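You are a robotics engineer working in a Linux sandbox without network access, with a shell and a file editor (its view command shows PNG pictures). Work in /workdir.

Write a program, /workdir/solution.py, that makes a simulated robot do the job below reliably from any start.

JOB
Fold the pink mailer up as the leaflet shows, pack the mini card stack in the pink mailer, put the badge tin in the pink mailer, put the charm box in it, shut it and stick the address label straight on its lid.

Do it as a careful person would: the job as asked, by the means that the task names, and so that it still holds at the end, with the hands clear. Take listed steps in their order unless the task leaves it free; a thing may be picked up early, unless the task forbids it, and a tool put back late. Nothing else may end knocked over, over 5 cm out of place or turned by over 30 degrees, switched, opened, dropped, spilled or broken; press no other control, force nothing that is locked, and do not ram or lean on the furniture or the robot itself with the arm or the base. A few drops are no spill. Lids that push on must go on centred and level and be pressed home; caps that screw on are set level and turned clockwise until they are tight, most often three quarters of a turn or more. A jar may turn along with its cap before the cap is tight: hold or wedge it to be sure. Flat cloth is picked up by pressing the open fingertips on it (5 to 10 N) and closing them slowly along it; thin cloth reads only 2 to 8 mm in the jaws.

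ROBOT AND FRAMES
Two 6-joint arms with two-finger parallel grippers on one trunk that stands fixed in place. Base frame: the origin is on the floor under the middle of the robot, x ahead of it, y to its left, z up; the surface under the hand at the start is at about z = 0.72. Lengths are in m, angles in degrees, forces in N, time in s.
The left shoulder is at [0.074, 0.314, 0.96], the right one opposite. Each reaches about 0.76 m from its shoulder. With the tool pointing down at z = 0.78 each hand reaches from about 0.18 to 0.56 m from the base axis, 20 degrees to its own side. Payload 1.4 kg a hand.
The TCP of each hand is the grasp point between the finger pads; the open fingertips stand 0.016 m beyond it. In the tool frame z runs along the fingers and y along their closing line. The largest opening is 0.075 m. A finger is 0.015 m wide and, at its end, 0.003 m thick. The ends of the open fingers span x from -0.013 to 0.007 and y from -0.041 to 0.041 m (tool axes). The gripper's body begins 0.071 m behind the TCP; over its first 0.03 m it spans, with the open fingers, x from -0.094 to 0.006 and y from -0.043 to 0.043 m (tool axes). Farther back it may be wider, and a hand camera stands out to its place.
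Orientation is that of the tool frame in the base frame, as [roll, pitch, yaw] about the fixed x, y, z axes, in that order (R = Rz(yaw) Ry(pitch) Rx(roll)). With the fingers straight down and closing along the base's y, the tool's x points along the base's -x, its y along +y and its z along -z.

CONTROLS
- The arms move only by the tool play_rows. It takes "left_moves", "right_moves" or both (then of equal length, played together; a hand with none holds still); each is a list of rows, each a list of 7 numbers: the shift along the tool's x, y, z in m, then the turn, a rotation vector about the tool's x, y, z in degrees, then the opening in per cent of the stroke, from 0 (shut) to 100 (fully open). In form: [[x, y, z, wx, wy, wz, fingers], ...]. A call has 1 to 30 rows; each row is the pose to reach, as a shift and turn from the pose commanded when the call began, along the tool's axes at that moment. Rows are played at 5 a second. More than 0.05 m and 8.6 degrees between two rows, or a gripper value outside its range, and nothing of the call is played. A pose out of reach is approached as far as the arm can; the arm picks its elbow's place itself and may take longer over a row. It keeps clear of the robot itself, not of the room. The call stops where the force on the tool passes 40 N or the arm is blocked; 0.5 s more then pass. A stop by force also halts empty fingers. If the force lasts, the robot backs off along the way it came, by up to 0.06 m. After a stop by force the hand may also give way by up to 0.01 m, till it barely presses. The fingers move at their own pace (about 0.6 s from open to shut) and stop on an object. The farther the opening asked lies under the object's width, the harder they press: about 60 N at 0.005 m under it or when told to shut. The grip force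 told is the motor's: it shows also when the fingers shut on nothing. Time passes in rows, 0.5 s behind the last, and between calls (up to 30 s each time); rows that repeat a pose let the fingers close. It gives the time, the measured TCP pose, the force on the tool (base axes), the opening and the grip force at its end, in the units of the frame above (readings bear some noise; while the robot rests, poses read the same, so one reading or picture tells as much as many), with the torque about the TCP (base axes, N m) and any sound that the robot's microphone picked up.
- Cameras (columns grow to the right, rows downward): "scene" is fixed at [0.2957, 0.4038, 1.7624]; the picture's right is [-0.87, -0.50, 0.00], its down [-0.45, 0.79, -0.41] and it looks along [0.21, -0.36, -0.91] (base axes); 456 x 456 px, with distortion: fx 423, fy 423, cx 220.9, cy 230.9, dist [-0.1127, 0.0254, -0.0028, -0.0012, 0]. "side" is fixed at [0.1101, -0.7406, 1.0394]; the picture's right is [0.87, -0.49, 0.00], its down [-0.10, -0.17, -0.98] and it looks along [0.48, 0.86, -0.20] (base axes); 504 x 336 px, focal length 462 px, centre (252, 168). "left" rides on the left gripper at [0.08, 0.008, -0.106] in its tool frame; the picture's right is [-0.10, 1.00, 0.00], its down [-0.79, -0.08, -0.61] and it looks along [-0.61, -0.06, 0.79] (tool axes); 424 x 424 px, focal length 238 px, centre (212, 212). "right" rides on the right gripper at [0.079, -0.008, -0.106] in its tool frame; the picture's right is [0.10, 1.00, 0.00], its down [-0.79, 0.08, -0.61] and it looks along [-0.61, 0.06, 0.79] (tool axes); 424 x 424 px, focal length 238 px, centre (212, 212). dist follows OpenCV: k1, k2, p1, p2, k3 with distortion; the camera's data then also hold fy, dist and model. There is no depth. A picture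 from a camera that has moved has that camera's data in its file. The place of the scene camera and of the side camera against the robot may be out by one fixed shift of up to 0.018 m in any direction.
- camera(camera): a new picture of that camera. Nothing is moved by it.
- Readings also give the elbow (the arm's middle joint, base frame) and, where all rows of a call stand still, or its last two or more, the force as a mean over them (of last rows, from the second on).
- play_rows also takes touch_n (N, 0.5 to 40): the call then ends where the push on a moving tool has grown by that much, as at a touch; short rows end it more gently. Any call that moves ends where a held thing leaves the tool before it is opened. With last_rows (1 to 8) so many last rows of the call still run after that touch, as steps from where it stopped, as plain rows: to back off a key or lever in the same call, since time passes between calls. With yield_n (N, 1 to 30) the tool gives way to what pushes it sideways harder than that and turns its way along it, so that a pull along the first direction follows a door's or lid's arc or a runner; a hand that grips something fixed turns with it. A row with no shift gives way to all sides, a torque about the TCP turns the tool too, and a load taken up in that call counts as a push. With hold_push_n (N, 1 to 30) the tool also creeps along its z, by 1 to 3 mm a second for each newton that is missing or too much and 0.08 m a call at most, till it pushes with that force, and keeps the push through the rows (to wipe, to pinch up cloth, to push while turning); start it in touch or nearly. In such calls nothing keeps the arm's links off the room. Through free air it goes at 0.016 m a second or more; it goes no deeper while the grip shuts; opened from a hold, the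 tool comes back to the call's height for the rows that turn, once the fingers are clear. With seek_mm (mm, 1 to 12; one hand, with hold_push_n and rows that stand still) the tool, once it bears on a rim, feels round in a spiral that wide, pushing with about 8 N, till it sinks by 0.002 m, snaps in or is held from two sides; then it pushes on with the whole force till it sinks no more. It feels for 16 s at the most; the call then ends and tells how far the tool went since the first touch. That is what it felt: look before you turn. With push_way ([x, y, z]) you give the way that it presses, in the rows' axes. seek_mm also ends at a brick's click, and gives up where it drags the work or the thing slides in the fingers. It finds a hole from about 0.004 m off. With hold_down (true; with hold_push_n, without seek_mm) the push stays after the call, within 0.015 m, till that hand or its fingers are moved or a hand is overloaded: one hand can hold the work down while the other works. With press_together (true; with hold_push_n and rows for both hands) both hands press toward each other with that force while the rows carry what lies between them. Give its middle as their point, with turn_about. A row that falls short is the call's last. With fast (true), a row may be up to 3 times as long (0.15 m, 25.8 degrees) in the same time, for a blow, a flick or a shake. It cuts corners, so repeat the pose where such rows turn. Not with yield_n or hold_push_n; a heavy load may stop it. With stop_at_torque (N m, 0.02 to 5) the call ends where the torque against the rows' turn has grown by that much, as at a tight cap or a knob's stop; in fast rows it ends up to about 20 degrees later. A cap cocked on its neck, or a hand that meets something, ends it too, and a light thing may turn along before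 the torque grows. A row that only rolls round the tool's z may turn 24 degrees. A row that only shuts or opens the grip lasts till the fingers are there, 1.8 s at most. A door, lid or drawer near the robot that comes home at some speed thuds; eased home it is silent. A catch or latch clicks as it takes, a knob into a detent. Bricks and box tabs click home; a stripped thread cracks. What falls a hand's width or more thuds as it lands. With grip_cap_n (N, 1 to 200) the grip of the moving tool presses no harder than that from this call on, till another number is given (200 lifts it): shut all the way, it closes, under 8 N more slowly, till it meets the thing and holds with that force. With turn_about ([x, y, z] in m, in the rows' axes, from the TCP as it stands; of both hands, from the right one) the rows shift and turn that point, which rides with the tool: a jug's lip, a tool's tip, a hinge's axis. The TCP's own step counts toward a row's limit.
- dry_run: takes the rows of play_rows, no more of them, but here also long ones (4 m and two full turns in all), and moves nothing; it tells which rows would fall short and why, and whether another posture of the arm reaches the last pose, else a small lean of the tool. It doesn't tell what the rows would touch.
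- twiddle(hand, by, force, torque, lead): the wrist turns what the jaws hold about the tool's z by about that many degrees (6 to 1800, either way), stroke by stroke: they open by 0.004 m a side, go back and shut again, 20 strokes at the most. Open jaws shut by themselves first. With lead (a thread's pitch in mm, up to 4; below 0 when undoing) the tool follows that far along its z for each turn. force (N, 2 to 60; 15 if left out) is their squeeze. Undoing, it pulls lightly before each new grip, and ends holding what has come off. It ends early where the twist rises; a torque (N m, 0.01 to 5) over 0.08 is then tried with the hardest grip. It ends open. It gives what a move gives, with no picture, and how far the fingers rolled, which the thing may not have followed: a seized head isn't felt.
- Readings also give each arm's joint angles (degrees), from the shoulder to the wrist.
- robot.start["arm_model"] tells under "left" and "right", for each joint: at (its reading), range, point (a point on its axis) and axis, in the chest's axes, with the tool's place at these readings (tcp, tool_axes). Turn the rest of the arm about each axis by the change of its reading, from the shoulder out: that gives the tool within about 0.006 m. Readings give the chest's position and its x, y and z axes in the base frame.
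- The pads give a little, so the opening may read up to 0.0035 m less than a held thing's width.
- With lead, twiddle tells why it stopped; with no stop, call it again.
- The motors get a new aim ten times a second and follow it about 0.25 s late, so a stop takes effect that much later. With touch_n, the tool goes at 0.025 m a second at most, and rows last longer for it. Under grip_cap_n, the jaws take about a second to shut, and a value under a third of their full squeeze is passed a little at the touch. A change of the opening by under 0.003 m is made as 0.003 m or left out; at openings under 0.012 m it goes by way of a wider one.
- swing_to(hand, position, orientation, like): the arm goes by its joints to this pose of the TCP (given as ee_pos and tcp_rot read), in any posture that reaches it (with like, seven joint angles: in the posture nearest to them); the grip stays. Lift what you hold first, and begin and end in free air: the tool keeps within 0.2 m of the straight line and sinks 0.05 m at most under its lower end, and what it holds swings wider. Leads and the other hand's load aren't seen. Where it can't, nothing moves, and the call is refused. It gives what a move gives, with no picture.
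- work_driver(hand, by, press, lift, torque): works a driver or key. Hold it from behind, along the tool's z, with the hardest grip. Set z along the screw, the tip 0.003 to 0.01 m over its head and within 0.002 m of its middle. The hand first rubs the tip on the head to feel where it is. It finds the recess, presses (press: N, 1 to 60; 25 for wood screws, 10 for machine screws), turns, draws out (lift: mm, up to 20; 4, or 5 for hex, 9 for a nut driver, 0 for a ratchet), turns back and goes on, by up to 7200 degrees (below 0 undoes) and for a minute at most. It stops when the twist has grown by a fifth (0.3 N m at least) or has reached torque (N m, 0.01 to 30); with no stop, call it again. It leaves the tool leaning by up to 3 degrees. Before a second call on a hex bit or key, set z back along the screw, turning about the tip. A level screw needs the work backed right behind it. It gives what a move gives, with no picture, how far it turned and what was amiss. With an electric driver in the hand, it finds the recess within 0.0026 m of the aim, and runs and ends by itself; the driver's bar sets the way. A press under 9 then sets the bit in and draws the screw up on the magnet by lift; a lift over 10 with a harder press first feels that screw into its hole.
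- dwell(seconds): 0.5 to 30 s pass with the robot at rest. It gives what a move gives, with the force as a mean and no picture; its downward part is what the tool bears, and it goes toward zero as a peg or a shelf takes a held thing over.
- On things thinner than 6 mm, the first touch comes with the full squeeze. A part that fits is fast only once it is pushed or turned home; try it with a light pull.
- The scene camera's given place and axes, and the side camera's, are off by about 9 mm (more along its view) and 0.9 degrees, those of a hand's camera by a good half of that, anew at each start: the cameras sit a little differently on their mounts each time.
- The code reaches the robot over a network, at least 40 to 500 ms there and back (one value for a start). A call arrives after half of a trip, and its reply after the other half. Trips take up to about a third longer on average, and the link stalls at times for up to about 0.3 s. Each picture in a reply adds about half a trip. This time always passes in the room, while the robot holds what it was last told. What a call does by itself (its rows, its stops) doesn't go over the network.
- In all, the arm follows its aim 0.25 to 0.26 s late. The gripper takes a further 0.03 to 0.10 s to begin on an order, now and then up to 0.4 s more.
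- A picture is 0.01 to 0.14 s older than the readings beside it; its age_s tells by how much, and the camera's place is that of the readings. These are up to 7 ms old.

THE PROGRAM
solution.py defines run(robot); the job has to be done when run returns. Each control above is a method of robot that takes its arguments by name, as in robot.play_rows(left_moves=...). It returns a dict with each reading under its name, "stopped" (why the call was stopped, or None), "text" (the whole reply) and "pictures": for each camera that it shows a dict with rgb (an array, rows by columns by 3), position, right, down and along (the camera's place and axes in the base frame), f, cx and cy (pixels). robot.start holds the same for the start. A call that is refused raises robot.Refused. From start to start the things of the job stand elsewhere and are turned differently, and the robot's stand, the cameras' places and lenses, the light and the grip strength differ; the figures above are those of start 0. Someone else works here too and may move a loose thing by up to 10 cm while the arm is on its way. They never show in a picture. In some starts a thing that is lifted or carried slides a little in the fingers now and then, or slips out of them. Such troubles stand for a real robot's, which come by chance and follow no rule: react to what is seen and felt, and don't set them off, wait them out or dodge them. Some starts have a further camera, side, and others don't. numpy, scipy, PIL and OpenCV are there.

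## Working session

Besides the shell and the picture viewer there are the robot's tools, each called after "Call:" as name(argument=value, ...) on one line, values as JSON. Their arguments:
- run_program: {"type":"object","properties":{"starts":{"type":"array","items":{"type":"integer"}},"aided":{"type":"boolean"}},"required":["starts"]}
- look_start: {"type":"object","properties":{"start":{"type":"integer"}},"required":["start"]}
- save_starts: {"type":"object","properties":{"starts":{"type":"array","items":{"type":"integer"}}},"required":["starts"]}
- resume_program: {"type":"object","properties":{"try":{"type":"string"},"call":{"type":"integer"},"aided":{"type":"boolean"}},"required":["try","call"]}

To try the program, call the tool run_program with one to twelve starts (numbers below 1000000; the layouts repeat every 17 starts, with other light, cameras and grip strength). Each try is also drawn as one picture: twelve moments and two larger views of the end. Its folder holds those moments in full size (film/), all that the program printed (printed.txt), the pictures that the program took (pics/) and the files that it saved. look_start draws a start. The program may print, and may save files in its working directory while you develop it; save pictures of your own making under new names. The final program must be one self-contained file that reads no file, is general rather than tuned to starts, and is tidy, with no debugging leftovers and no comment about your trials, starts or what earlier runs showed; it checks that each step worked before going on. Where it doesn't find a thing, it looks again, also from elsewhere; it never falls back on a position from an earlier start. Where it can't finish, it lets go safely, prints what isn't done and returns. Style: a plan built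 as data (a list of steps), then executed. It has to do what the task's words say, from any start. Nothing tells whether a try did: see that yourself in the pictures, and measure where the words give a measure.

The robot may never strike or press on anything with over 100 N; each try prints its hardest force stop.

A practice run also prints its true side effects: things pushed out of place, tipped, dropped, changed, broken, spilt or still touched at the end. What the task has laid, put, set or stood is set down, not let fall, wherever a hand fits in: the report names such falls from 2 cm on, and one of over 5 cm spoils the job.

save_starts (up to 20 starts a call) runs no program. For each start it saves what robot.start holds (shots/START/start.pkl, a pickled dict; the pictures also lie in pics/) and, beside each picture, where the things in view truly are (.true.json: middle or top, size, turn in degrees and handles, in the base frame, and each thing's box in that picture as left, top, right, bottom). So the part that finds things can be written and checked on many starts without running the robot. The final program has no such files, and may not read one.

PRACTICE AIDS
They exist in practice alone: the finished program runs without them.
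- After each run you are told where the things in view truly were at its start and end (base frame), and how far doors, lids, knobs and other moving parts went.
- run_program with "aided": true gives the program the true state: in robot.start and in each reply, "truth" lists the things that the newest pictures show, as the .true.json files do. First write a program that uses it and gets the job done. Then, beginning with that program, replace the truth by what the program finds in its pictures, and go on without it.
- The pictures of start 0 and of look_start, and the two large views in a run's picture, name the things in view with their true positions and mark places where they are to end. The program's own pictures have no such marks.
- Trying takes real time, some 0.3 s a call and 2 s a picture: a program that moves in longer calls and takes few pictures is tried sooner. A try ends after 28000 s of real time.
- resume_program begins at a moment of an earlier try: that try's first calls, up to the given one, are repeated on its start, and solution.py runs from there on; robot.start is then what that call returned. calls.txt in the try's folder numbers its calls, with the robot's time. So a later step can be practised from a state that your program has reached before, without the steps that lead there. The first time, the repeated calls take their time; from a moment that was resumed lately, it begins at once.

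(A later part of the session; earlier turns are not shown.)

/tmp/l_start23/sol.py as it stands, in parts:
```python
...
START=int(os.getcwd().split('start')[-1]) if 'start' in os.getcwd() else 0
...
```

Call:
run_program(starts=[6,14,15,1,23,32,40], aided=true)

```text
start 6: the program ran to its end; ended at 451 s after 214 calls; force stops 1, the hardest at 40 N; side effects: swap box right front ear is still touched; swap box left side is still touched; picture: runs/043_start6/film.png
truly, at the start (base frame, m): pink mailer middle [0.379, 0.035, 0.721], turned -98.0 degrees; mini card stack middle [0.535, 0.41, 0.734], turned 20.0 degrees; pink mailer inside top [0.383, 0.034, 0.723], turned -98.0 degrees; badge tin middle [0.579, 0.329, 0.734], turned 6.0 degrees; charm box middle [0.576, 0.234, 0.734], turned 11.0 degrees; address label middle [0.458, -0.385, 0.795], turned -66.0 degrees; pink mailer right front ear middle [0.284, -0.061, 0.721], turned to -0.0 degrees (shut 90.0, open 0.0); pink mailer front wall middle [0.297, 0.046, 0.721], turned to 0.0 degrees (shut 90.0, open 0.0); pink mailer right outer wall middle [0.363, -0.084, 0.721], turned to -0.0 degrees (shut 90.0, open 0.0); pink mailer right wall top middle [0.358, -0.118, 0.721], turned to -0.0 degrees (shut 90.0, open 0.0); pink mailer right inner wall middle [0.354, -0.152, 0.721], turned to -0.0 degrees (shut 90.0, open 0.0); pink mailer right back ear middle [0.445, -0.082, 0.721], turned to 0.0 degrees (shut 90.0, open 0.0); pink mailer back wall middle [0.461, 0.024, 0.721], turned to -0.0 degrees (shut 90.0, open 0.0); pink mailer left front ear middle [0.312, 0.152, 0.721], turned to -0.0 degrees (shut 90.0, open 0.0); pink mailer left outer wall middle [0.395, 0.154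, 0.721], turned to -0.0 degrees (shut 90.0, open 0.0); pink mailer right lid wing middle [0.528, -0.086, 0.721], turned to 0.0 degrees (shut 90.0, open 0.0)
truly, at the end (base frame, m): pink mailer middle [0.389, -0.011, 0.722], turned -74.0 degrees; mini card stack middle [0.535, 0.41, 0.734], turned 20.0 degrees; pink mailer inside top [0.393, -0.01, 0.723], turned -74.0 degrees; badge tin middle [0.579, 0.329, 0.734], turned 6.0 degrees; charm box middle [0.576, 0.234, 0.734], turned 11.0 degrees; address label middle [0.458, -0.385, 0.795], turned -66.0 degrees; pink mailer left wall top middle [0.346, 0.137, 0.722], turned to 1.3 degrees (shut 90.0, open 0.0); pink mailer right front ear middle [0.344, -0.137, 0.735], turned to 2.8 degrees (shut 90.0, open 0.0); pink mailer left outer wall middle [0.355, 0.104, 0.721], turned to 0.3 degrees (shut 90.0, open 0.0); pink mailer left inner wall middle [0.336, 0.17, 0.722], turned to -0.0 degrees (shut 90.0, open 0.0); pink mailer left front ear middle [0.283, 0.069, 0.733], turned to 0.0 degrees (shut 90.0, open 0.0); pink mailer right wall top middle [0.433, -0.16, 0.722], turned to -0.0 degrees (shut 90.0, open 0.0); pink mailer right outer wall middle [0.423, -0.127, 0.722], turned to -0.3 degrees (shut 90.0, open 0.0); pink mailer right inner wall middle [0.443, -0.193, 0.722], turned to 0.0 degrees (shut 90.0, open 0.0); pink mailer left back ear middle [0.423, 0.111, 0.747], turned to 0.2 degrees (shut 90.0, open 0.0); pink mailer front wall middle [0.312, -0.034, 0.734], turned to 22.9 degrees (shut 90.0, open 0.0)
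truly, parts that move: pink mailer right front ear turns from 90 (shut) to 0 (open) degrees: -0 at the start, -0 to 3 on the way, 2.8 at the end; pink mailer front wall turns from 90 (shut) to 0 (open) degrees: 0 at the start, 0 to 52.1 on the way, 22.9 at the end; pink mailer right outer wall turns from 90 (shut) to 0 (open) degrees: -0 at the start, -0.3 to 3 on the way, -0.3 at the end; pink mailer right wall top turns from 90 (shut) to 0 (open) degrees: -0 at the start, -0.1 to 1 on the way, -0 at the end; pink mailer right inner wall turns from 90 (shut) to 0 (open) degrees: -0 at the start, -0 to 0.1 on the way, 0 at the end; pink mailer right back ear turns from 90 (shut) to 0 (open) degrees: 0 at the start, -3.4 to 0 on the way, -1.4 at the end; pink mailer back wall turns from 90 (shut) to 0 (open) degrees: -0 at the start, -0.1 to 119.3 on the way, 59.9 at the end; pink mailer left front ear turns from 90 (shut) to 0 (open) degrees: -0 at the start, -0 to -0 on the way, 0 at the end

start 14: the program ran to its end; ended at 342 s after 183 calls; force stops 0; side effects: swap box is still touched; picture: runs/043_start14/film.png
truly, at the start (base frame, m): pink mailer middle [0.421, -0.03, 0.721], turned -114.0 degrees; mini card stack middle [0.392, 0.455, 0.734], turned 1.0 degrees; pink mailer inside top [0.425, -0.032, 0.723], turned -114.0 degrees; badge tin middle [0.407, 0.364, 0.734], turned -13.0 degrees; charm box middle [0.372, 0.276, 0.734], turned -8.0 degrees; address label middle [0.516, -0.315, 0.795], turned -88.0 degrees; pink mailer left front ear middle [0.39, 0.101, 0.721], turned to -0.0 degrees (shut 90.0, open 0.0); pink mailer front wall middle [0.345, 0.003, 0.721], turned to 0.0 degrees (shut 90.0, open 0.0); pink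 mailer left outer wall middle [0.47, 0.079, 0.721], turned to -0.0 degrees (shut 90.0, open 0.0); pink mailer left wall top middle [0.484, 0.111, 0.721], turned to -0.0 degrees (shut 90.0, open 0.0); pink mailer left inner wall middle [0.497, 0.142, 0.721], turned to -0.0 degrees (shut 90.0, open 0.0); pink mailer right inner wall middle [0.345, -0.203, 0.721], turned to -0.0 degrees (shut 90.0, open 0.0); gift project board middle [0.377, 0.366, 0.723], turned -3.0 degrees; pink mailer right wall top middle [0.359, -0.172, 0.721], turned to -0.0 degrees (shut 90.0, open 0.0); label feeder middle [0.56, -0.313, 0.757], turned -88.0 degrees; pink mailer right front ear middle [0.303, -0.096, 0.721], turned to -0.0 degrees (shut 90.0, open 0.0)
truly, at the end (base frame, m): pink mailer middle [0.387, -0.026, 0.721], turned -89.0 degrees; mini card stack middle [0.392, 0.455, 0.734], turned 1.0 degrees; pink mailer inside top [0.391, -0.025, 0.723], turned -89.0 degrees; badge tin middle [0.407, 0.364, 0.734], turned -13.0 degrees; charm box middle [0.372, 0.276, 0.734], turned -8.0 degrees; address label middle [0.516, -0.315, 0.795], turned -88.0 degrees; pink mailer left back ear middle [0.448, 0.083, 0.749], turned to 0.2 degrees (shut 90.0, open 0.0); pink mailer left outer wall middle [0.385, 0.094, 0.722], turned to 0.1 degrees (shut 90.0, open 0.0); pink mailer back wall middle [0.451, -0.024, 0.751], turned to 67.6 degrees (shut 90.0, open 0.0); pink mailer right front ear middle [0.31, -0.135, 0.733], turned to 1.4 degrees (shut 90.0, open 0.0); pink mailer left wall top middle [0.384, 0.129, 0.722], turned to -0.1 degrees (shut 90.0, open 0.0); pink mailer front wall middle [0.306, -0.027, 0.732], turned to 20.4 degrees (shut 90.0, open 0.0); pink mailer left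 lid wing middle [0.473, 0.075, 0.828], turned to 16.4 degrees (shut 90.0, open 0.0); pink mailer left front ear middle [0.305, 0.08, 0.732], turned to 0.0 degrees (shut 90.0, open 0.0); pink mailer left inner wall middle [0.383, 0.163, 0.722], turned to 0.0 degrees (shut 90.0, open 0.0); pink mailer lid middle [0.481, -0.024, 0.826], turned to 1.2 degrees (shut 90.0, open 0.0)
truly, parts that move: pink mailer left front ear turns from 90 (shut) to 0 (open) degrees: -0 at the start, -0 to -0 on the way, 0 at the end; pink mailer front wall turns from 90 (shut) to 0 (open) degrees: 0 at the start, 0 to 54.6 on the way, 20.4 at the end; pink mailer left outer wall turns from 90 (shut) to 0 (open) degrees: -0 at the start, -0 to 0.3 on the way, 0.1 at the end; pink mailer left wall top turns from 90 (shut) to 0 (open) degrees: -0 at the start, -0.1 to -0 on the way, -0.1 at the end; pink mailer left inner wall turns from 90 (shut) to 0 (open) degrees: -0 at the start, -0 to 0.1 on the way, 0 at the end; pink mailer right inner wall turns from 90 (shut) to 0 (open) degrees: -0 at the start, -0 to -0 on the way, 0 at the end; pink mailer right wall top turns from 90 (shut) to 0 (open) degrees: -0 at the start, -0 to 1 on the way, 1 at the end; pink mailer right front ear turns from 90 (shut) to 0 (open) degrees: -0 at the start, -0 to 2.5 on the way, 1.4 at the end

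start 15: the program ran to its end; ended at 356 s after 200 calls; force stops 1, the hardest at 40 N; side effects: swap box left side is still touched; picture: runs/043_start15/film.png
truly, at the start (base frame, m): pink mailer middle [0.407, -0.016, 0.721], turned -105.0 degrees; mini card stack middle [0.285, 0.364, 0.734], turned 99.0 degrees; pink mailer inside top [0.411, -0.017, 0.723], turned -105.0 degrees; badge tin middle [0.373, 0.392, 0.734], turned 85.0 degrees; charm box middle [0.466, 0.37, 0.734], turned 90.0 degrees; address label middle [0.425, -0.42, 0.795], turned -100.0 degrees; label feeder middle [0.468, -0.427, 0.757], turned -100.0 degrees; gift project board middle [0.376, 0.362, 0.723], turned 95.0 degrees; pink mailer left front ear middle [0.356, 0.109, 0.721], turned to -0.0 degrees (shut 90.0, open 0.0); pink mailer left inner wall middle [0.456, 0.166, 0.721], turned to -0.0 degrees (shut 90.0, open 0.0); pink mailer right inner wall middle [0.358, -0.198, 0.721], turned to -0.0 degrees (shut 90.0, open 0.0); pink mailer left wall top middle [0.447, 0.133, 0.721], turned to -0.0 degrees (shut 90.0, open 0.0); pink mailer left outer wall middle [0.438, 0.1, 0.721], turned to -0.0 degrees (shut 90.0, open 0.0); pink mailer right wall top middle [0.367, -0.166, 0.721], turned to -0.0 degrees (shut 90.0, open 0.0); pink mailer front wall middle [0.327, 0.005, 0.721], turned to 0.0 degrees (shut 90.0, open 0.0); pink mailer right outer wall middle [0.376, -0.132, 0.721], turned to -0.0 degrees (shut 90.0, open 0.0)
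truly, at the end (base frame, m): pink mailer middle [0.409, -0.058, 0.721], turned -71.0 degrees; mini card stack middle [0.285, 0.364, 0.734], turned 99.0 degrees; pink mailer inside top [0.413, -0.057, 0.723], turned -71.0 degrees; badge tin middle [0.373, 0.392, 0.734], turned 85.0 degrees; charm box middle [0.466, 0.37, 0.734], turned 90.0 degrees; address label middle [0.425, -0.42, 0.795], turned -100.0 degrees; pink mailer left wall top middle [0.359, 0.088, 0.722], turned to 1.2 degrees (shut 90.0, open 0.0); pink mailer left outer wall middle [0.37, 0.055, 0.721], turned to -0.0 degrees (shut 90.0, open 0.0); pink mailer right front ear middle [0.376, -0.183, 0.744], turned to 0.9 degrees (shut 90.0, open 0.0); pink mailer left inner wall middle [0.348, 0.12, 0.722], turned to 0.0 degrees (shut 90.0, open 0.0); pink mailer left back ear middle [0.436, 0.064, 0.748], turned to 0.2 degrees (shut 90.0, open 0.0); pink mailer left front ear middle [0.306, 0.02, 0.743], turned to 0.2 degrees (shut 90.0, open 0.0); pink mailer right outer wall middle [0.448, -0.172, 0.722], turned to 0.2 degrees (shut 90.0, open 0.0); pink mailer right wall top middle [0.459, -0.205, 0.722], turned to 0.3 degrees (shut 90.0, open 0.0); pink mailer right inner wall middle [0.47, -0.237, 0.722], turned to 0.1 degrees (shut 90.0, open 0.0); pink mailer front wall middle [0.34, -0.082, 0.744], turned to 46.8 degrees (shut 90.0, open 0.0)
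truly, parts that move: pink mailer left front ear turns from 90 (shut) to 0 (open) degrees: -0 at the start, -0 to 0.2 on the way, 0.2 at the end; pink mailer left inner wall turns from 90 (shut) to 0 (open) degrees: -0 at the start, -0 to 0.1 on the way, 0 at the end; pink mailer right inner wall turns from 90 (shut) to 0 (open) degrees: -0 at the start, -0 to 0.1 on the way, 0.1 at the end; pink mailer left wall top turns from 90 (shut) to 0 (open) degrees: -0 at the start, -0.1 to 1.2 on the way, 1.2 at the end; pink mailer left outer wall turns from 90 (shut) to 0 (open) degrees: -0 at the start, -0.1 to 0.2 on the way, -0 at the end; pink mailer right wall top turns from 90 (shut) to 0 (open) degrees: -0 at the start, -0.1 to 0.3 on the way, 0.3 at the end; pink mailer front wall turns from 90 (shut) to 0 (open) degrees: 0 at the start, 0 to 83.2 on the way, 46.8 at the end; pink mailer right outer wall turns from 90 (shut) to 0 (open) degrees: -0 at the start, -0 to 3.3 on the way, 0.2 at the end

start 1: the program ran to its end; ended at 199 s after 118 calls; force stops 0; side effects: none; picture: runs/043_start1/film.png
truly, at the start (base frame, m): pink mailer middle [0.466, -0.103, 0.721], turned -82.0 degrees; mini card stack middle [0.611, 0.164, 0.734], turned -114.0 degrees; pink mailer inside top [0.47, -0.102, 0.723], turned -82.0 degrees; badge tin middle [0.522, 0.188, 0.734], turned -128.0 degrees; charm box middle [0.456, 0.257, 0.734], turned -123.0 degrees; address label middle [0.518, -0.432, 0.795], turned -119.0 degrees; pink mailer front wall middle [0.384, -0.114, 0.721], turned to 0.0 degrees (shut 90.0, open 0.0); pink mailer right front ear middle [0.399, -0.22, 0.721], turned to -0.0 degrees (shut 90.0, open 0.0); pink mailer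 left front ear middle [0.371, -0.007, 0.721], turned to -0.0 degrees (shut 90.0, open 0.0); pink mailer right outer wall middle [0.482, -0.222, 0.721], turned to -0.0 degrees (shut 90.0, open 0.0); pink mailer right wall top middle [0.486, -0.256, 0.721], turned to -0.0 degrees (shut 90.0, open 0.0); pink mailer left outer wall middle [0.45, 0.016, 0.721], turned to -0.0 degrees (shut 90.0, open 0.0); pink mailer right inner wall middle [0.491, -0.29, 0.721], turned to -0.0 degrees (shut 90.0, open 0.0); pink mailer left wall top middle [0.445, 0.051, 0.721], turned to -0.0 degrees (shut 90.0, open 0.0); pink mailer back wall middle [0.548, -0.092, 0.721], turned to -0.0 degrees (shut 90.0, open 0.0); pink mailer right back ear middle [0.561, -0.198, 0.721], turned to 0.0 degrees (shut 90.0, open 0.0)
truly, at the end (base frame, m): pink mailer middle [0.418, -0.099, 0.722], turned -80.0 degrees; mini card stack middle [0.611, 0.164, 0.734], turned -114.0 degrees; pink mailer inside top [0.422, -0.099, 0.723], turned -80.0 degrees; badge tin middle [0.522, 0.188, 0.734], turned -128.0 degrees; charm box middle [0.456, 0.257, 0.734], turned -123.0 degrees; address label middle [0.518, -0.432, 0.795], turned -119.0 degrees; pink mailer left lid wing middle [0.563, 0.028, 0.725], turned to 7.9 degrees (shut 90.0, open 0.0); pink mailer lid middle [0.58, -0.071, 0.721], turned to 0.0 degrees (shut 90.0, open 0.0); pink mailer left back ear middle [0.48, 0.021, 0.722], turned to 0.2 degrees (shut 90.0, open 0.0); pink mailer tuck flap middle [0.657, -0.057, 0.722], turned to 0.2 degrees (shut 90.0, open 0.0); pink mailer back wall middle [0.5, -0.085, 0.722], turned to -0.0 degrees (shut 90.0, open 0.0); pink mailer left outer wall middle [0.397, 0.019, 0.722], turned to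 0.0 degrees (shut 90.0, open 0.0); pink mailer left wall top middle [0.391, 0.053, 0.722], turned to -0.0 degrees (shut 90.0, open 0.0); pink mailer right lid wing middle [0.598, -0.169, 0.722], turned to 0.1 degrees (shut 90.0, open 0.0); pink mailer left inner wall middle [0.385, 0.087, 0.722], turned to -0.0 degrees (shut 90.0, open 0.0); gift project board middle [0.536, 0.215, 0.723], turned -118.0 degrees
truly, parts that move: pink mailer front wall turns from 90 (shut) to 0 (open) degrees: 0 at the start, 0 to 57.5 on the way, 25.3 at the end; pink mailer right front ear turns from 90 (shut) to 0 (open) degrees: -0 at the start, -0 to -0 on the way, 0 at the end; pink mailer left front ear turns from 90 (shut) to 0 (open) degrees: -0 at the start, -0 to 0.1 on the way, 0.1 at the end; pink mailer right outer wall turns from 90 (shut) to 0 (open) degrees: -0 at the start, -0 to 0.4 on the way, 0.3 at the end; pink mailer right wall top turns from 90 (shut) to 0 (open) degrees: -0 at the start, -0 to -0 on the way, -0 at the end; pink mailer left outer wall turns from 90 (shut) to 0 (open) degrees: -0 at the start, -0 to 0.1 on the way, 0 at the end; pink mailer right inner wall turns from 90 (shut) to 0 (open) degrees: -0 at the start, -0 to -0 on the way, -0 at the end; pink mailer left wall top turns from 90 (shut) to 0 (open) degrees: -0 at the start, -0 to -0 on the way, -0 at the end

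start 23: the program ran to its end; ended at 345 s after 243 calls; force stops 0; side effects: swap box right inner is still touched; picture: runs/043_start23/film.png
truly, at the start (base frame, m): pink mailer middle [0.379, 0.035, 0.721], turned -98.0 degrees; mini card stack middle [0.535, 0.41, 0.734], turned 20.0 degrees; pink mailer inside top [0.383, 0.034, 0.723], turned -98.0 degrees; badge tin middle [0.579, 0.329, 0.734], turned 6.0 degrees; charm box middle [0.576, 0.234, 0.734], turned 11.0 degrees; address label middle [0.458, -0.385, 0.795], turned -66.0 degrees; pink mailer right front ear middle [0.284, -0.061, 0.721], turned to -0.0 degrees (shut 90.0, open 0.0); pink mailer front wall middle [0.297, 0.046, 0.721], turned to 0.0 degrees (shut 90.0, open 0.0); pink mailer right outer wall middle [0.363, -0.084, 0.721], turned to -0.0 degrees (shut 90.0, open 0.0); pink mailer right wall top middle [0.358, -0.118, 0.721], turned to -0.0 degrees (shut 90.0, open 0.0); pink mailer right inner wall middle [0.354, -0.152, 0.721], turned to -0.0 degrees (shut 90.0, open 0.0); pink mailer right back ear middle [0.445, -0.082, 0.721], turned to 0.0 degrees (shut 90.0, open 0.0); pink mailer back wall middle [0.461, 0.024, 0.721], turned to -0.0 degrees (shut 90.0, open 0.0); pink mailer left front ear middle [0.312, 0.152, 0.721], turned to -0.0 degrees (shut 90.0, open 0.0); pink mailer left outer wall middle [0.395, 0.154, 0.721], turned to -0.0 degrees (shut 90.0, open 0.0); pink mailer right lid wing middle [0.528, -0.086, 0.721], turned to 0.0 degrees (shut 90.0, open 0.0)
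truly, at the end (base frame, m): pink mailer middle [0.393, -0.01, 0.721], turned -82.0 degrees; mini card stack middle [0.535, 0.41, 0.734], turned 20.0 degrees; pink mailer inside top [0.397, -0.009, 0.723], turned -82.0 degrees; badge tin middle [0.579, 0.329, 0.734], turned 6.0 degrees; charm box middle [0.576, 0.234, 0.734], turned 11.0 degrees; address label middle [0.458, -0.385, 0.795], turned -66.0 degrees; pink mailer right inner wall middle [0.401, -0.075, 0.817], turned to 23.6 degrees (shut 90.0, open 0.0); pink mailer right wall top middle [0.404, -0.091, 0.788], turned to 0.9 degrees (shut 90.0, open 0.0); pink mailer left wall top middle [0.376, 0.112, 0.779], turned to 1.0 degrees (shut 90.0, open 0.0); pink mailer left outer wall middle [0.379, 0.094, 0.749], turned to 58.9 degrees (shut 90.0, open 0.0); pink mailer left inner wall middle [0.376, 0.117, 0.812], turned to 22.8 degrees (shut 90.0, open 0.0); pink mailer right outer wall middle [0.404, -0.094, 0.753], turned to 95.8 degrees (shut 90.0, open 0.0); pink mailer left front ear middle [0.297, 0.086, 0.722], turned to 0.1 degrees (shut 90.0, open 0.0); pink mailer front wall middle [0.311, -0.021, 0.722], turned to 0.1 degrees (shut 90.0, open 0.0); pink mailer right front ear middle [0.326, -0.127, 0.722], turned to 0.0 degrees (shut 90.0, open 0.0); pink mailer left back ear middle [0.459, 0.108, 0.722], turned to 0.1 degrees (shut 90.0, open 0.0)
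truly, parts that move: pink mailer right front ear turns from 90 (shut) to 0 (open) degrees: -0 at the start, -0 to -0 on the way, 0 at the end; pink mailer front wall turns from 90 (shut) to 0 (open) degrees: 0 at the start, 0 to 0.1 on the way, 0.1 at the end; pink mailer right outer wall turns from 90 (shut) to 0 (open) degrees: -0 at the start, -0.2 to 125 on the way, 95.8 at the end; pink mailer right wall top turns from 90 (shut) to 0 (open) degrees: -0 at the start, -0.9 to 12 on the way, 0.9 at the end; pink mailer right inner wall turns from 90 (shut) to 0 (open) degrees: -0 at the start, -0.5 to 53.4 on the way, 23.6 at the end; pink mailer right back ear turns from 90 (shut) to 0 (open) degrees: 0 at the start, 0 to 0.2 on the way, 0.1 at the end; pink mailer back wall turns from 90 (shut) to 0 (open) degrees: -0 at the start, -0.1 to -0 on the way, -0 at the end; pink mailer left front ear turns from 90 (shut) to 0 (open) degrees: -0 at the start, -0 to 0.1 on the way, 0.1 at the end

start 32: the program ran to its end; ended at 380 s after 250 calls; force stops 0; side effects: swap box right inner is still touched; picture: runs/043_start32/film.png
truly, at the start (base frame, m): pink mailer middle [0.407, -0.016, 0.721], turned -105.0 degrees; mini card stack middle [0.286, 0.364, 0.734], turned 99.0 degrees; pink mailer inside top [0.411, -0.017, 0.723], turned -105.0 degrees; badge tin middle [0.373, 0.392, 0.734], turned 85.0 degrees; charm box middle [0.466, 0.37, 0.734], turned 90.0 degrees; address label middle [0.425, -0.42, 0.795], turned -100.0 degrees; label feeder middle [0.468, -0.428, 0.757], turned -100.0 degrees; pink mailer left front ear middle [0.356, 0.109, 0.721], turned to -0.0 degrees (shut 90.0, open 0.0); gift project board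 middle [0.376, 0.362, 0.723], turned 95.0 degrees; pink mailer left inner wall middle [0.456, 0.166, 0.721], turned to -0.0 degrees (shut 90.0, open 0.0); pink mailer left wall top middle [0.447, 0.133, 0.721], turned to -0.0 degrees (shut 90.0, open 0.0); pink mailer left outer wall middle [0.438, 0.1, 0.721], turned to -0.0 degrees (shut 90.0, open 0.0); pink mailer right inner wall middle [0.358, -0.199, 0.721], turned to -0.0 degrees (shut 90.0, open 0.0); pink mailer front wall middle [0.327, 0.005, 0.721], turned to 0.0 degrees (shut 90.0, open 0.0); pink mailer right wall top middle [0.367, -0.166, 0.721], turned to -0.0 degrees (shut 90.0, open 0.0); pink mailer left back ear middle [0.514, 0.066, 0.721], turned to 0.0 degrees (shut 90.0, open 0.0)
truly, at the end (base frame, m): pink mailer middle [0.382, -0.02, 0.722], turned -88.0 degrees; mini card stack middle [0.286, 0.364, 0.734], turned 99.0 degrees; pink mailer inside top [0.386, -0.02, 0.723], turned -88.0 degrees; badge tin middle [0.373, 0.392, 0.734], turned 85.0 degrees; charm box middle [0.466, 0.37, 0.734], turned 90.0 degrees; address label middle [0.425, -0.42, 0.795], turned -100.0 degrees; pink mailer right inner wall middle [0.384, -0.089, 0.818], turned to 23.5 degrees (shut 90.0, open 0.0); pink mailer right wall top middle [0.385, -0.104, 0.788], turned to 2.7 degrees (shut 90.0, open 0.0); pink mailer left wall top middle [0.379, 0.101, 0.78], turned to 0.9 degrees (shut 90.0, open 0.0); pink mailer left outer wall middle [0.379, 0.083, 0.749], turned to 60.7 degrees (shut 90.0, open 0.0); pink mailer left inner wall middle [0.378, 0.106, 0.813], turned to 21.3 degrees (shut 90.0, open 0.0); pink mailer right outer wall middle [0.385, -0.107, 0.753], turned to 93.6 degrees (shut 90.0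, open 0.0); pink mailer left front ear middle [0.297, 0.085, 0.722], turned to 0.2 degrees (shut 90.0, open 0.0); pink mailer front wall middle [0.3, -0.023, 0.722], turned to 0.1 degrees (shut 90.0, open 0.0); pink mailer right front ear middle [0.304, -0.13, 0.722], turned to 0.1 degrees (shut 90.0, open 0.0); pink mailer right back ear middle [0.467, -0.125, 0.722], turned to 0.1 degrees (shut 90.0, open 0.0)
truly, parts that move: pink mailer left front ear turns from 90 (shut) to 0 (open) degrees: -0 at the start, -0 to 0.2 on the way, 0.2 at the end; pink mailer left inner wall turns from 90 (shut) to 0 (open) degrees: -0 at the start, -0.1 to 45.1 on the way, 21.3 at the end; pink mailer left wall top turns from 90 (shut) to 0 (open) degrees: -0 at the start, -1.8 to 12.7 on the way, 0.9 at the end; pink mailer left outer wall turns from 90 (shut) to 0 (open) degrees: -0 at the start, -0.2 to 124.2 on the way, 60.7 at the end; pink mailer right inner wall turns from 90 (shut) to 0 (open) degrees: -0 at the start, -0.3 to 50 on the way, 23.5 at the end; pink mailer front wall turns from 90 (shut) to 0 (open) degrees: 0 at the start, 0 to 0.1 on the way, 0.1 at the end; pink mailer right wall top turns from 90 (shut) to 0 (open) degrees: -0 at the start, -0.2 to 14.6 on the way, 2.7 at the end; pink mailer left back ear turns from 90 (shut) to 0 (open) degrees: 0 at the start, 0 to 0.1 on the way, 0.1 at the end

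start 40: the program ran to its end; ended at 199 s after 100 calls; force stops 1, the hardest at 40 N; side effects: swap box front is still touched; picture: runs/043_start40/film.png
truly, at the start (base frame, m): pink mailer middle [0.379, 0.035, 0.721], turned -98.0 degrees; mini card stack middle [0.535, 0.41, 0.734], turned 20.0 degrees; pink mailer inside top [0.383, 0.035, 0.723], turned -98.0 degrees; badge tin middle [0.579, 0.329, 0.734], turned 6.0 degrees; charm box middle [0.576, 0.234, 0.734], turned 11.0 degrees; address label middle [0.458, -0.384, 0.795], turned -66.0 degrees; pink mailer right front ear middle [0.284, -0.061, 0.721], turned to -0.0 degrees (shut 90.0, open 0.0); pink mailer front wall middle [0.297, 0.046, 0.721], turned to 0.0 degrees (shut 90.0, open 0.0); pink mailer right outer wall middle [0.363, -0.084, 0.721], turned to -0.0 degrees (shut 90.0, open 0.0); pink mailer right wall top middle [0.358, -0.118, 0.721], turned to -0.0 degrees (shut 90.0, open 0.0); pink mailer right inner wall middle [0.354, -0.152, 0.721], turned to -0.0 degrees (shut 90.0, open 0.0); pink mailer right back ear middle [0.445, -0.082, 0.721], turned to 0.0 degrees (shut 90.0, open 0.0); pink mailer back wall middle [0.461, 0.024, 0.721], turned to -0.0 degrees (shut 90.0, open 0.0); pink mailer left front ear middle [0.312, 0.153, 0.721], turned to -0.0 degrees (shut 90.0, open 0.0); pink mailer left outer wall middle [0.395, 0.154, 0.721], turned to -0.0 degrees (shut 90.0, open 0.0); pink mailer right lid wing middle [0.528, -0.086, 0.721], turned to 0.0 degrees (shut 90.0, open 0.0)
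truly, at the end (base frame, m): pink mailer middle [0.393, -0.056, 0.722], turned -80.0 degrees; mini card stack middle [0.535, 0.41, 0.734], turned 20.0 degrees; pink mailer inside top [0.397, -0.055, 0.723], turned -80.0 degrees; badge tin middle [0.579, 0.329, 0.734], turned 6.0 degrees; charm box middle [0.576, 0.234, 0.734], turned 11.0 degrees; address label middle [0.458, -0.384, 0.795], turned -66.0 degrees; pink mailer front wall middle [0.313, -0.07, 0.73], turned to 16.6 degrees (shut 90.0, open 0.0); pink mailer right front ear middle [0.333, -0.176, 0.73], turned to 0.1 degrees (shut 90.0, open 0.0); pink mailer right outer wall middle [0.414, -0.174, 0.722], turned to 0.4 degrees (shut 90.0, open 0.0); pink mailer right wall top middle [0.421, -0.208, 0.722], turned to -0.0 degrees (shut 90.0, open 0.0); pink mailer right inner wall middle [0.427, -0.241, 0.722], turned to 0.0 degrees (shut 90.0, open 0.0); pink mailer left front ear middle [0.294, 0.036, 0.73], turned to 0.0 degrees (shut 90.0, open 0.0); pink mailer right back ear middle [0.492, -0.147, 0.722], turned to 0.0 degrees (shut 90.0, open 0.0); pink mailer back wall middle [0.475, -0.041, 0.722], turned to -0.0 degrees (shut 90.0, open 0.0); pink mailer left outer wall middle [0.371, 0.063, 0.722], turned to 0.1 degrees (shut 90.0, open 0.0); pink mailer left wall top middle [0.365, 0.097, 0.722], turned to -0.1 degrees (shut 90.0, open 0.0)
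truly, parts that move: pink mailer right front ear turns from 90 (shut) to 0 (open) degrees: -0 at the start, -0 to 0.1 on the way, 0.1 at the end; pink mailer front wall turns from 90 (shut) to 0 (open) degrees: 0 at the start, 0 to 16.6 on the way, 16.6 at the end; pink mailer right outer wall turns from 90 (shut) to 0 (open) degrees: -0 at the start, -0 to 0.5 on the way, 0.4 at the end; pink mailer right wall top turns from 90 (shut) to 0 (open) degrees: -0 at the start, -0.1 to -0 on the way, -0 at the end; pink mailer right inner wall turns from 90 (shut) to 0 (open) degrees: -0 at the start, -0 to 0.1 on the way, 0 at the end; pink mailer right back ear turns from 90 (shut) to 0 (open) degrees: 0 at the start, 0 to 0 on the way, 0 at the end; pink mailer back wall turns from 90 (shut) to 0 (open) degrees: -0 at the start, -0 to -0 on the way, -0 at the end; pink mailer left front ear turns from 90 (shut) to 0 (open) degrees: -0 at the start, -0 to -0 on the way, 0 at the end
```

```bash
cd /workdir; for s in 6; do sed -n '/>> place/,$p' runs/043_start$s/out.txt | grep -v "level\|NO WAY\|thread" | sed 's/ 72[12]\.[0-9]\]/]/; s/ 0\.0 / /' | cut -c1-200 | grep -v "^   look" ; done
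```

```text
>> place
   slide 102 [ -0.2  88.  -17.4]
   slide 43 [ -2.3  12.6 -13.6]
   slide 37 [ 28.4 -22.8   0.9]
   slide 6 [ 0.3 -2.3  1.7]
#73 t163 done | [393. -54. 722.] 12.0 0 
CHECKPOINT #74 t165 place
>> pry front wall
#84 t183 in 56 tip[-79.8 -46.2   0.4] err[1.9 3.8 0.3] F[-1.3 -2.  24. ] w67.9 lag [70. 12.] | [392. -55. 721.] 11.0 0 
#86 t185 up tip[-76.5 -48.9  21.1] err[-5.8  1.1 -1.9] F[-0.1 -0.3 14.5] w57.3 lag [43.  3.] | [393. -54. 722.] 11.0 0 fw=14
#96 t199 in 54 tip[-80.1 -48.4  -0. ] err[1.5 1.7 0.2] F[-1.3 -2.4 22.3] w66.6 lag [69. 12.] | [391. -55. 722.] 11.0 0 fw=13 row=0.6
#98 t201 up tip[-78.6 -50.2  21.8] err[-9.1 -0.3 -0.1] F[-1.4 -1.  15.6] w57.3 lag [44.  4.] | [393. -54. 721.] 11.0 0 fw=52 row=0.5
#104 t209 done | [393. -55. 722.] 11.0 0 fw=23 row=0.5
CHECKPOINT #105 t211 pry front wall
>> pry left lid wing
#115 t228 in 46 tip[175.8 101.2   5.5] err[ 3.5 -1.1  0.7] F[-0.6  0.2 12.6] w66.9 lag [92. 15.] | [393. -53. 722.] 12.0 0 fw~=23 row~=0.5
#117 t230 up tip[173.9  95.   21. ] err[ 1.4  6.8 -4.2] F[0.2 0.6 9.8] w48.0 lag [67. 10.] | [393. -52. 722.] 12.0 0 fw~=23 row~=0.5 llw=9
#128 t245 in 46 tip[174.2 100.4   4.5] err[ 1.8 -2.   1. ] F[-1.9 -0.5 18.5] w61.2 lag [97. 15.] | [393. -48. 722.] 13.0 0 fw~=23 row~=0.5 llw=9
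#130 t247 up tip[171.1  97.2  21.4] err[-1.3 10.  -1.8] F[-2.6  4.  11.3] w48.6 lag [66.  9.] | [393. -49. 722.] 13.0 0 fw~=23 row~=0.5 llw=42
#140 t260 in 44 tip[174.2  99.6   4. ] err[ 1.8 -2.7  1. ] F[-2.9 -0.3 15.4] w67.6 lag [97. 15.] | [393. -47. 722.] 13.0 0 fw~=23 row~=0.5 llw=16
#142 t262 up tip[172.2  96.   20.7] err[-0.3  9.8 -1.5] F[-2.   4.3 11.7] w48.4 lag [66.  9.] | [393. -46. 722.] 13.0 0 fw~=23 row~=0.5 llw=52
#148 t271 done | [393. -46. 722.] 13.0 0 fw~=23 row~=0.5 llw=23
CHECKPOINT #149 t272 pry left lid wing
>> raise_back_wall 1
#159 t294 at tip[164.9 100.1  18.6] err[-1.6  1.2 -0.8] F[-2.2  2.   0.6] w24.5 lag [5. 0.] | [394. -46. 721.] 13.0 0 fw=23 llw=26
#161 t296 grip tip[165.2  98.9  19.9] err[-1.2  0.   0.6] F[-2.5  2.   2.7] w2.1 lag [5. 0.] | [394. -45. 721.] 13.0 0 fw=23 llw=40
#163 t300 turn tip[127.7 105.   95. ] err[ 9.2 -0.  -0.3] F[ 4.8 -3.  -2.9] w2.1 lag [10.  3.] | [395. -45. 727.] 12.0 6 fw=23 row=2.5 bw=34 llw=11 l=12
#165 t304 turn tip[-11.1 107.1  99.6] err[5.3 1.8 5. ] F[0.8 3.9 5.3] w2.1 lag [11.  2.] | [392. -44. 726.] 14.0 3 rfe=1.2 fw=23 row=3.0 rbe=-3.4 bw=119 llw=3.0 l~=12
#167 t334 far tip[-12.7 108.1  97.6] err[3.7 2.8 3. ] F[1.5 4.8 2.8] w2.1 lag [9. 2.] | [392. -44. 725.] 15.0 2 rfe=1.2 fw=22 row=2.4 rbe=-2.3 bw=119 llw=1.8 l~=12
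#169 t337 back tip[ 79.3 110.7 106.6] err[-1.   5.7 -6.5] F[-1.5  1.8  2.7] w2.1 lag [6. 1.] | [393. -45. 721.] 15.0 0 rfe=1.2 fw=22 row=0.8 rwt=1.0 rbe=-1.5 bw=71 llw=7.9 l=1.5
   RESCUE {'llw': (23, 10.3)}
#174 t345 done | [393. -44. 721.] 15.0 0 rfe=1.2 fw=22 row=0.8 rwt=0.9 rbe~=-1.4 bw~=67 llw=10 l~=1.2
CHECKPOINT #175 t347 raise_back_wall 1
>> raise_front_wall
#185 t374 in tip[-126.8  -56.1    3.2] err[-1.7 -1.  -1.7] F[0.6 0.9 2.8] w0.0 lag [3. 0.] | [393. -44. 721.] 15.0 0 rfe=1.2 fw=22 row~=0.8 rwt~=0.9 rbe~=-1.4 bw=66 llw=10 l=1.1
#187 t378 up tip[-93.2 -63.2  27.9] err[-18.6  -8.1 -13.6] F[-3.8 -1.5 -4.3] w0.0 lag [29.  5.] | [396. -45. 721.] 16.0 0 rfe=1.2 fw=39 row~=0.8 rwt~=0.9 rbe~=-1.4 bw=66 llw=10 l=1.1
#190 t388 far tip[-52.8 -84.2   1.4] err[-37.7 -29.2 -24.7] F[-10.8  -4.4   9.9] w0.0 lag [53. 10.] | [428. -38. 721.] 33.0 0 rfe=1.1 fw=22 row~=0.8 rwt~=0.9 rbe~=-1.4 bw=64 llw=10 l=0.9
   LOOK FAILED
   RESCUE {'fw': (86, 23.4)}
   RESCUE [-31.1  13.9   0.1  -0.4  -0.1 -18.8]
#196 t397 done | [427. -38. 721.] 33.0 0 rfe=1.1 fw=23 row~=0.8 rwt~=0.9 rbe~=-1.4 bw=64 llw=10 l=0.9
CHECKPOINT #197 t399 raise_front_wall
>> fold_ear -1 -1
   slide 59 [ 22.4 -35.7  13.6]
   slide 13 [-5.2  4.3 -3.8]
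   STOP #213 stopped in row 5 (right hand): the force on the tool passed its limit at 40 N (the readings are from after the stop); the commanded pose is now the measured one []
    ~~~~~~~~~^^^^^^^^^^^^^^^^^^^^^^^^^^^^^^^^^^^
  File "solution.py", line 484, in move
    self.play({side: rows + rows[-1:] * rest}, **options)
    ~~~~~~~~~^^^^^^^^^^^^^^^^^^^^^^^^^^^^^^^^^^^^^^^^^^^^
  File "solution.py", line 459, in play
    raise Trouble(f"a move ended early ({reply['stopped']})")
<run_path>.Trouble: a move ended early (stopped in row 5 (right hand): the force on the tool passed its limit at 40 N (the readings are from after the stop); the commanded pose is now the measured one
```

```bash
cd /workdir && cat > dev/p.sh <<'E'
#!/bin/bash
# p.sh RUN START [from-regex] [drop-regex]
cd /workdir; echo "== $1 $2"; sed -n "/${3:->> }/,\$p" runs/$1_start$2/out.txt | grep -v "level\|NO WAY\|thread\|^  File\|^    [a-z~^]\|^ *[~^]" | grep -v "${4:-^   look}" | sed -E 's/ 72[12]\.[0-9]?\]/]/; s/ [a-z]+~?=-?(0\.[0-9]|1\.[0-9])\b//g; s/ [a-z]+~=[-0-9.]+//g; s/ lag \[[^]]*\]//; s/ +/ /g; s/\[ /[/g; s/stopped in row/row/; s/\(the readings.*//' | cut -c1-${W:-170}
E
chmod +x dev/p.sh; dev/p.sh 043 14 "raise_back"; dev/p.sh 043 15 "raise_back"; dev/p.sh 043 1 ">> pry front"; dev/p.sh 043 40 ">> pry front"
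```

```text
== 043 14
>> raise_back_wall 1
#157 t267 at tip[166.3 102.4 14.7] err[-0.5 1.3 -1.7] F[-0.8 1. 0.6] w23.9 | [387. -28.] 0.0 0 fw=20 llw=18
#159 t268 grip tip[167.9 101.6 16.8] err[1.1 0.6 0.4] F[-0.5 0.9 2.2] w2.0 | [387. -28.] 0.0 0 fw=20 llw=31
#161 t272 turn tip[121.7 106.8 99.3] err[9. 3.9 -0.6] F[4.1 -0.9 -3.1] w2.1 | [386. -26. 728.] 0.0 7 fw=20 row=2.6 bw=30 llw=27 l=11
#163 t275 turn tip[-9.3 109.2 102.2] err[6.9 3.9 7.3] F[1.1 7.1 3. ] w2.1 | [386. -25. 728.] 1.0 4 fw=20 rfe=2.5 row=4.3 rbe=-5.9 bw=119 llw=3.9
#165 t304 far tip[-10.3 109. 100.3] err[5.9 3.7 5.5] F[0.5 5.8 3.6] w2.1 | [386. -26. 727.] 1.0 4 fw=20 rfe=2.2 row=4.1 rbe=-5.3 bw=121 llw=3.4
#167 t307 back tip[72.3 110.5 106.6] err[-1. 7.6 -8.7] F[-2.6 3.3 2.4] w2.2 | [387. -26.] 1.0 0 fw=20 bw=68 llw=25 l=5.9
#172 t315 done | [387. -25.] 1.0 0 fw=20 llw=16
CHECKPOINT #173 t316 raise_back_wall 1
>> raise_front_wall
 STOP #182 None ["row 2 (row 2: the arm would meet the robot's body; short by 0.014 m and 1.0 degrees)"]
<run_path>.OutOfReach: a move fell short

== 043 15
>> raise_back_wall 1
#152 t243 at tip[166. 101.5 15.7] err[-0.7 0.4 -0.6] F[-2.2 1.7 0.9] w24.4 | [387. -59.] 8.0 0 fw=27 llw=19
#154 t244 grip tip[165.8 100.7 16. ] err[-0.6 -0.4 -0.1] F[-2.5 2. 2.8] w2.1 | [387. -59.] 8.0 0 fw=27 llw=32
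#156 t247 turn tip[123.2 104.3 95.3] err[7.8 0.1 -2.3] F[2.4 -0.3 -4. ] w2.1 | [387. -58. 726.] 7.0 6 fw=27 row=2.2 bw=34 l=11 llw=18
#158 t250 turn tip[-11.1 108.4 99.7] err[5.3 3.1 5. ] F[1.1 4.3 -0.1] w2.1 | [385. -56. 726.] 9.0 3 fw=27 row=3.3 rbe=-3.8 bw=119 llw=2.4
#160 t279 far tip[-12.8 109.3 98.3] err[3.6 4. 3.6] F[1. 3.6 -1. ] w2.1 | [385. -56. 725.] 10.0 3 fw=27 row=2.8 rbe=-3.0 bw=119
#162 t282 back tip[76.1 109.9 106.5] err[-0.6 5.7 -7.6] F[-0.4 3.2 0.4] w2.1 | [387. -57.] 9.0 0 fw=27 bw=70 l=2.7 llw=16
#167 t289 done | [388. -56.] 9.0 0 fw=27 llw=15
CHECKPOINT #168 t291 raise_back_wall 1
>> raise_front_wall
#178 t312 in tip[-126.4 -56.6 8.6] err[-2.9 -1.6 -1.4] F[0.1 0.6 1.4] w0.0 | [388. -56.] 9.0 0 fw=27 bw=66 llw=15
#180 t315 up tip[-93.3 -57.2 30.8] err[-20.8 -2.2 -11.5] F[-5.7 -0.6 -0.4] w0.0 | [388. -57.] 9.0 0 fw=47 bw=66 llw=15
#183 t325 far tip[-29.4 -62.9 16.3] err[-14.8 -7.9 -9.3] F[-4.4 -2.1 3.4] w0.0 | [409. -58.] 19.0 0 fw=83 bw=62 llw=15
#188 t332 done | [409. -58.] 19.0 0 fw=47 bw=62 llw=15
CHECKPOINT #189 t333 raise_front_wall
>> fold_ear -1 -1
 STOP #199 row 4 (right hand): the force on the tool passed its limit at 40 N 
<run_path>.Trouble: a move ended early (row 4 (right hand): the force on the tool passed its limit at 40 N 

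== 043 1
>> pry front wall
#74 t143 in 56 tip[-81.9 -20.9 4.3] err[-1.2 4.1 0.5] F[-0.2 -0.3 16.1] w64.2 | [423. -99.] 10.0 0 
#76 t145 up tip[-79.6 -22. 23.2] err[-9.5 3. -3.3] F[-0.7 -0.1 14.6] w54.8 | [423. -99.] 10.0 0 fw=7.2
#86 t158 in 55 tip[-80.1 -23.6 4. ] err[0.5 1.5 0.6] F[-0.9 -1.9 19.4] w66.7 | [421. -100. ] 10.0 0 fw=7.3
#88 t160 up tip[-79. -25.1 25.3] err[-9.5 -0.1 -0.4] F[-1.5 -0.4 14.4] w58.6 | [422. -100. ] 10.0 0 fw=45
#98 t171 in 53 tip[-80.8 -23.6 4.1] err[-0.1 1.4 0.4] F[1.1 -0.7 18.9] w65.0 | [418. -101. ] 10.0 0 fw=17
#100 t174 up tip[-79.6 -24.1 25.2] err[-11.4 0.9 0.1] F[-1.2 -0.5 15. ] w56.0 | [418. -101. ] 10.0 0 fw=58
#106 t181 done | [418. -101. ] 10.0 0 fw=25
CHECKPOINT #107 t182 pry front wall
>> pry left lid wing
#116 t195 in 46 tip[176.5 100.3 7.8] err[3.8 -1.5 0.1] F[-0.3 -0.3 9.2] w63.0 | [419. -99.] 10.0 0
 STOP #117 row 7 (right hand): the arm was blocked (hand on something outside); the commanded pose is now the measured one []
<run_path>.Trouble: a move ended early (row 7 (right hand): the arm was blocked (hand on something outside); the commanded pose is now the measured one)

== 043 40
>> pry front wall
#86 t180 in 56 tip[-81. -46.4 0.4] err[0.7 3.6 -0.3] F[-0.6 -2.4 25.5] w67.3 | [393. -56.] 11.0 0 
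#88 t183 up tip[-73.7 -48.4 21.2] err[-3. 1.6 -2.5] F[-0.2 0.1 15.3] w55.1 | [392. -56.] 10.0 0 fw=10
#98 t195 in 55 tip[-80. -48.7 -0.1] err[1.7 1.3 0.1] F[1.8 -1.5 24. ] w68.1 | [391. -56.] 10.0 0 fw=10
 STOP #99 row 7 (right hand): the force on the tool passed its limit at 40 N 
<run_path>.Trouble: a move ended early (row 7 (right hand): the force on the tool passed its limit at 40 N 
```

```bash
cd /workdir && dev/p.sh 043 23 "roll_in 1" | head -36; dev/p.sh 043 32 "roll_in 1" | head -18
```

```text
== 043 23
>> roll_in 1
#126 t210 in tip[-19.3 224.9 15.8] err[-1.1 -0.4 -0.4] F[-2.6 0.1 2.8] w0.0 | [393. -54.] 11.0 0 liw=23
#128 t211 roll tip[-19.1 208.5 14.8] err[-0.9 1.3 -1.4] F[2.8 0.8 -3.4] w0.0 | [393. -54.] 11.0 0 liw=24
#130 t212 roll tip[-19.5 198.8 31.5] err[-1.3 1.7 -2.4] F[2.2 1. -3. ] w0.0 | [393. -54.] 11.0 0 low=3.7 liw=32 lwt=4.4
#132 t214 roll tip[-19.7 182.3 45.6] err[-1.5 3.7 -2.6] F[1.4 2.7 -1.1] w0.0 | [393. -54.] 11.0 0 low=8.0 liw=42 lwt=8.5
#134 t216 roll tip[-22. 151.8 67.4] err[-3.7 4.8 -6. ] F[4.1 2.5 -3.4] w0.0 | [393. -54.] 11.0 0 low=35 liw=40 lwt=8.7
#136 t217 roll tip[-18.1 143. 56.2] err[-1.7 2.8 -0.9] F[-2.1 2.2 1.4] w73.8 | [393. -54.] 11.0 0 low=63 liw=35 lwt=6.7
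#138 t219 roll tip[-18. 107.6 56.4] err[-1.5 2.3 -0.6] F[-1.4 1.2 1.2] w53.7 | [393. -54.] 11.0 0 low=88 liw=27 lwt=3.8
#140 t221 roll tip[-18.7 89.8 56.9] err[-2.2 2.1 1.9] F[-3.1 2.7 1.2] w48.6 | [393. -54.] 11.0 0 low=103 liw=27 lwt=3.5
#142 t222 roll tip[-19. 70.6 51.1] err[-2.5 -1.3 3.1] F[-1.1 1.4 1.4] w41.7 | [393. -54.] 11.0 0 low=123 liw=25 lwt=2.6
#144 t223 roll tip[-18.7 76.6 43.5] err[-2. 0.5 2.5] F[-3.7 4.1 2.2] w29.7 | [393. -54.] 11.0 0 low=124 liw=24
#146 t225 roll tip[-18.2 87.5 38.9] err[-1.7 4.5 1.9] F[-2.7 4.3 1. ] w12.6 | [393. -54.] 11.0 0 low=106 liw=23
#148 t226 pinch tip[-18.2 87. 38. ] err[-1.2 3.5 0.9] F[-1.3 3.1 0.5] w0.0 | [393. -54.] 11.0 0 low=100 liw=23
#150 t228 open tip[-18.3 87.6 38.1] err[-0.8 3.5 0.9] F[-1.5 2.3 1. ] w25.8 | [393. -54.] 11.0 0 low=115 liw=23
 RESCUE {'lwt': (86, 1.0), 'liw': (86, 22.7)}
#154 t233 done | [393. -55.] 11.0 0 low=94 liw=23
CHECKPOINT #155 t234 roll_in 1
>> pry right inner wall
#165 t248 in 53 tip[-26.9 -185.1 1.6] err[-0.9 -0.2 -0.3] F[1. 0.6 13.6] w67.8 | [397. -58.] 11.0 0
#167 t250 up tip[-26.9 -181.8 23.4] err[-1.7 -6.3 -0.5] F[-1.4 -0.9 10.8] w61.2 | [397. -58.] 11.0 0 rwt=10 riw=29
#177 t260 in 53 tip[-26. -184.2 1.5] err[-0. 0.6 -0.4] F[1.4 0.8 13.9] w70.2 | [396. -55.] 11.0 0 riw=8.4
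#179 t262 up tip[-26.7 -181.1 22.3] err[-1.5 -6.4 -1.1] F[-1.6 -1.9 11.5] w56.7 | [395. -53.] 11.0 0 rwt=3.3 riw=42
#189 t273 in 51 tip[-26.7 -184. 1.6] err[-0.8 0.8 0. ] F[2.8 -2.4 15.8] w66.3 | [394. -54.] 10.0 0 riw=16
#191 t275 up tip[-26.8 -180.3 23.1] err[-1.6 -6.7 0.8] F[-0.3 -2.5 10.4] w56.4 | [394. -51.] 10.0 0 rwt=2.7 riw=53
#197 t281 done | [393. -49.] 10.0 0 riw=23
CHECKPOINT #198 t282 pry right inner wall
>> roll_in -1
 slide 37 [-5.1 -37.1 0.5]
 RESCUE {'low': (90, 59.0)}
 slide 5 [0.4 1.7 -1.4]
#214 t320 in tip[-21.7 -228.3 4.8] err[-3.5 1.1 -2.1] F[-1.3 1.4 0.7] w0.0 | [393. -11.] 8.0 0 riw=23 low=59 liw=23
#216 t321 roll tip[-21.1 -213.8 4. ] err[-2.9 -2.3 -2.8] F[-0.2 -1.8 0.9] w0.0 | [393. -11.] 8.0 0 riw=22 low=59 liw=23
#218 t323 roll tip[-19.3 -200. 30. ] err[-1.2 -2.2 -2.7] F[-3. 1.1 2.1] w0.0 | [393. -11.] 8.0 0 row=4.7 rwt=4.8 riw=34 low=59 liw=23
#220 t324 roll tip[-17.9 -182.4 44.7] err[0.3 -3.3 -2.9] F[0.8 -1.8 -1.4] w0.0 | [393. -11.] 8.0 0 row=5.5 rwt=10 riw=47 low=59 liw=23
#222 t326 roll tip[-15.7 -152.9 70.7] err[2.5 -6.1 -2.6] F[1.9 -2.6 0.5] w0.0 | [393. -11.] 8.0 0 row=27 rwt=12 riw=50 low=59 liw=23
== 043 32
>> roll_in 1
#108 t202 in tip[-19.1 227.9 6. ] err[-0.7 0. -0.5] F[-0.9 0.3 1.6] w0.0 | [392. -55.] 9.0 0 liw=16
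#110 t204 roll tip[-19.6 215.6 4.6] err[-1.1 5.7 -2. ] F[2.1 4.8 0.4] w0.0 | [392. -55.] 9.0 0 liw=16
#112 t205 roll tip[-19.9 208.1 23.3] err[-1.4 5.8 -2.3] F[2.5 3.4 -1.2] w0.0 | [392. -55.] 9.0 0 liw=28 lwt=5.4
#114 t207 roll tip[-20.7 183.6 46.3] err[-2.4 4.5 -1.6] F[0.8 2.1 -0.8] w0.0 | [392. -55.] 9.0 0 liw=45 lwt=13 low=4.4
#116 t210 roll tip[-21.4 152.2 69.7] err[-3.2 5.5 -3.6] F[-0.7 1.2 -1.7] w0.0 | [392. -55.] 9.0 0 liw=45 lwt=12 low=31
#118 t211 roll tip[-17.7 143.3 55.5] err[-1.3 3.2 -1.4] F[-2.9 1.7 1.8] w73.8 | [392. -55.] 9.0 0 liw=32 lwt=6.4 low=64
#120 t213 roll tip[-20. 106.7 55.9] err[-3.7 1.6 -1.1] F[-3.8 1.7 1.4] w53.6 | [392. -55.] 9.0 0 liw=26 lwt=3.9 low=88
#122 t215 roll tip[-19.9 89.5 55.9] err[-3.6 1.8 0.9] F[-1.4 1.3 1.1] w49.0 | [392. -55.] 9.0 0 liw=25 lwt=3.5 low=103
#124 t217 roll tip[-19.4 71.1 50.7] err[-3.1 -0.6 2.7] F[-3.3 2.9 2.7] w41.8 | [392. -55.] 9.0 0 liw=24 lwt=2.8 low=122
#126 t218 roll tip[-17.6 72.2 46.9] err[-1.1 -3.7 5.9] F[-0.2 1. 1.9] w29.9 | [392. -55.] 9.0 0 liw=22 low=124
#128 t220 roll tip[-17.3 87.1 37.6] err[-0.8 4.1 0.5] F[-2.8 2.9 1.9] w13.0 | [392. -55.] 9.0 0 liw=22 low=107
#130 t222 pinch tip[-17.3 86.7 37.1] err[-0.4 3.3 0. ] F[-0.3 1.9 1.6] w0.0 | [392. -55.] 9.0 0 liw=22 low=99
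#132 t224 open tip[-17.3 88.5 37.2] err[0.1 4.6 0.1] F[-0.1 1.6 0.9] w25.9 | [392. -55.] 9.0 0 liw=22 low=114
 RESCUE {'lwt': (86, 0.9), 'liw': (86, 21.2)}
#136 t229 done | [392. -56.] 10.0 0 liw=21 low=93
CHECKPOINT #137 t231 roll_in 1
```

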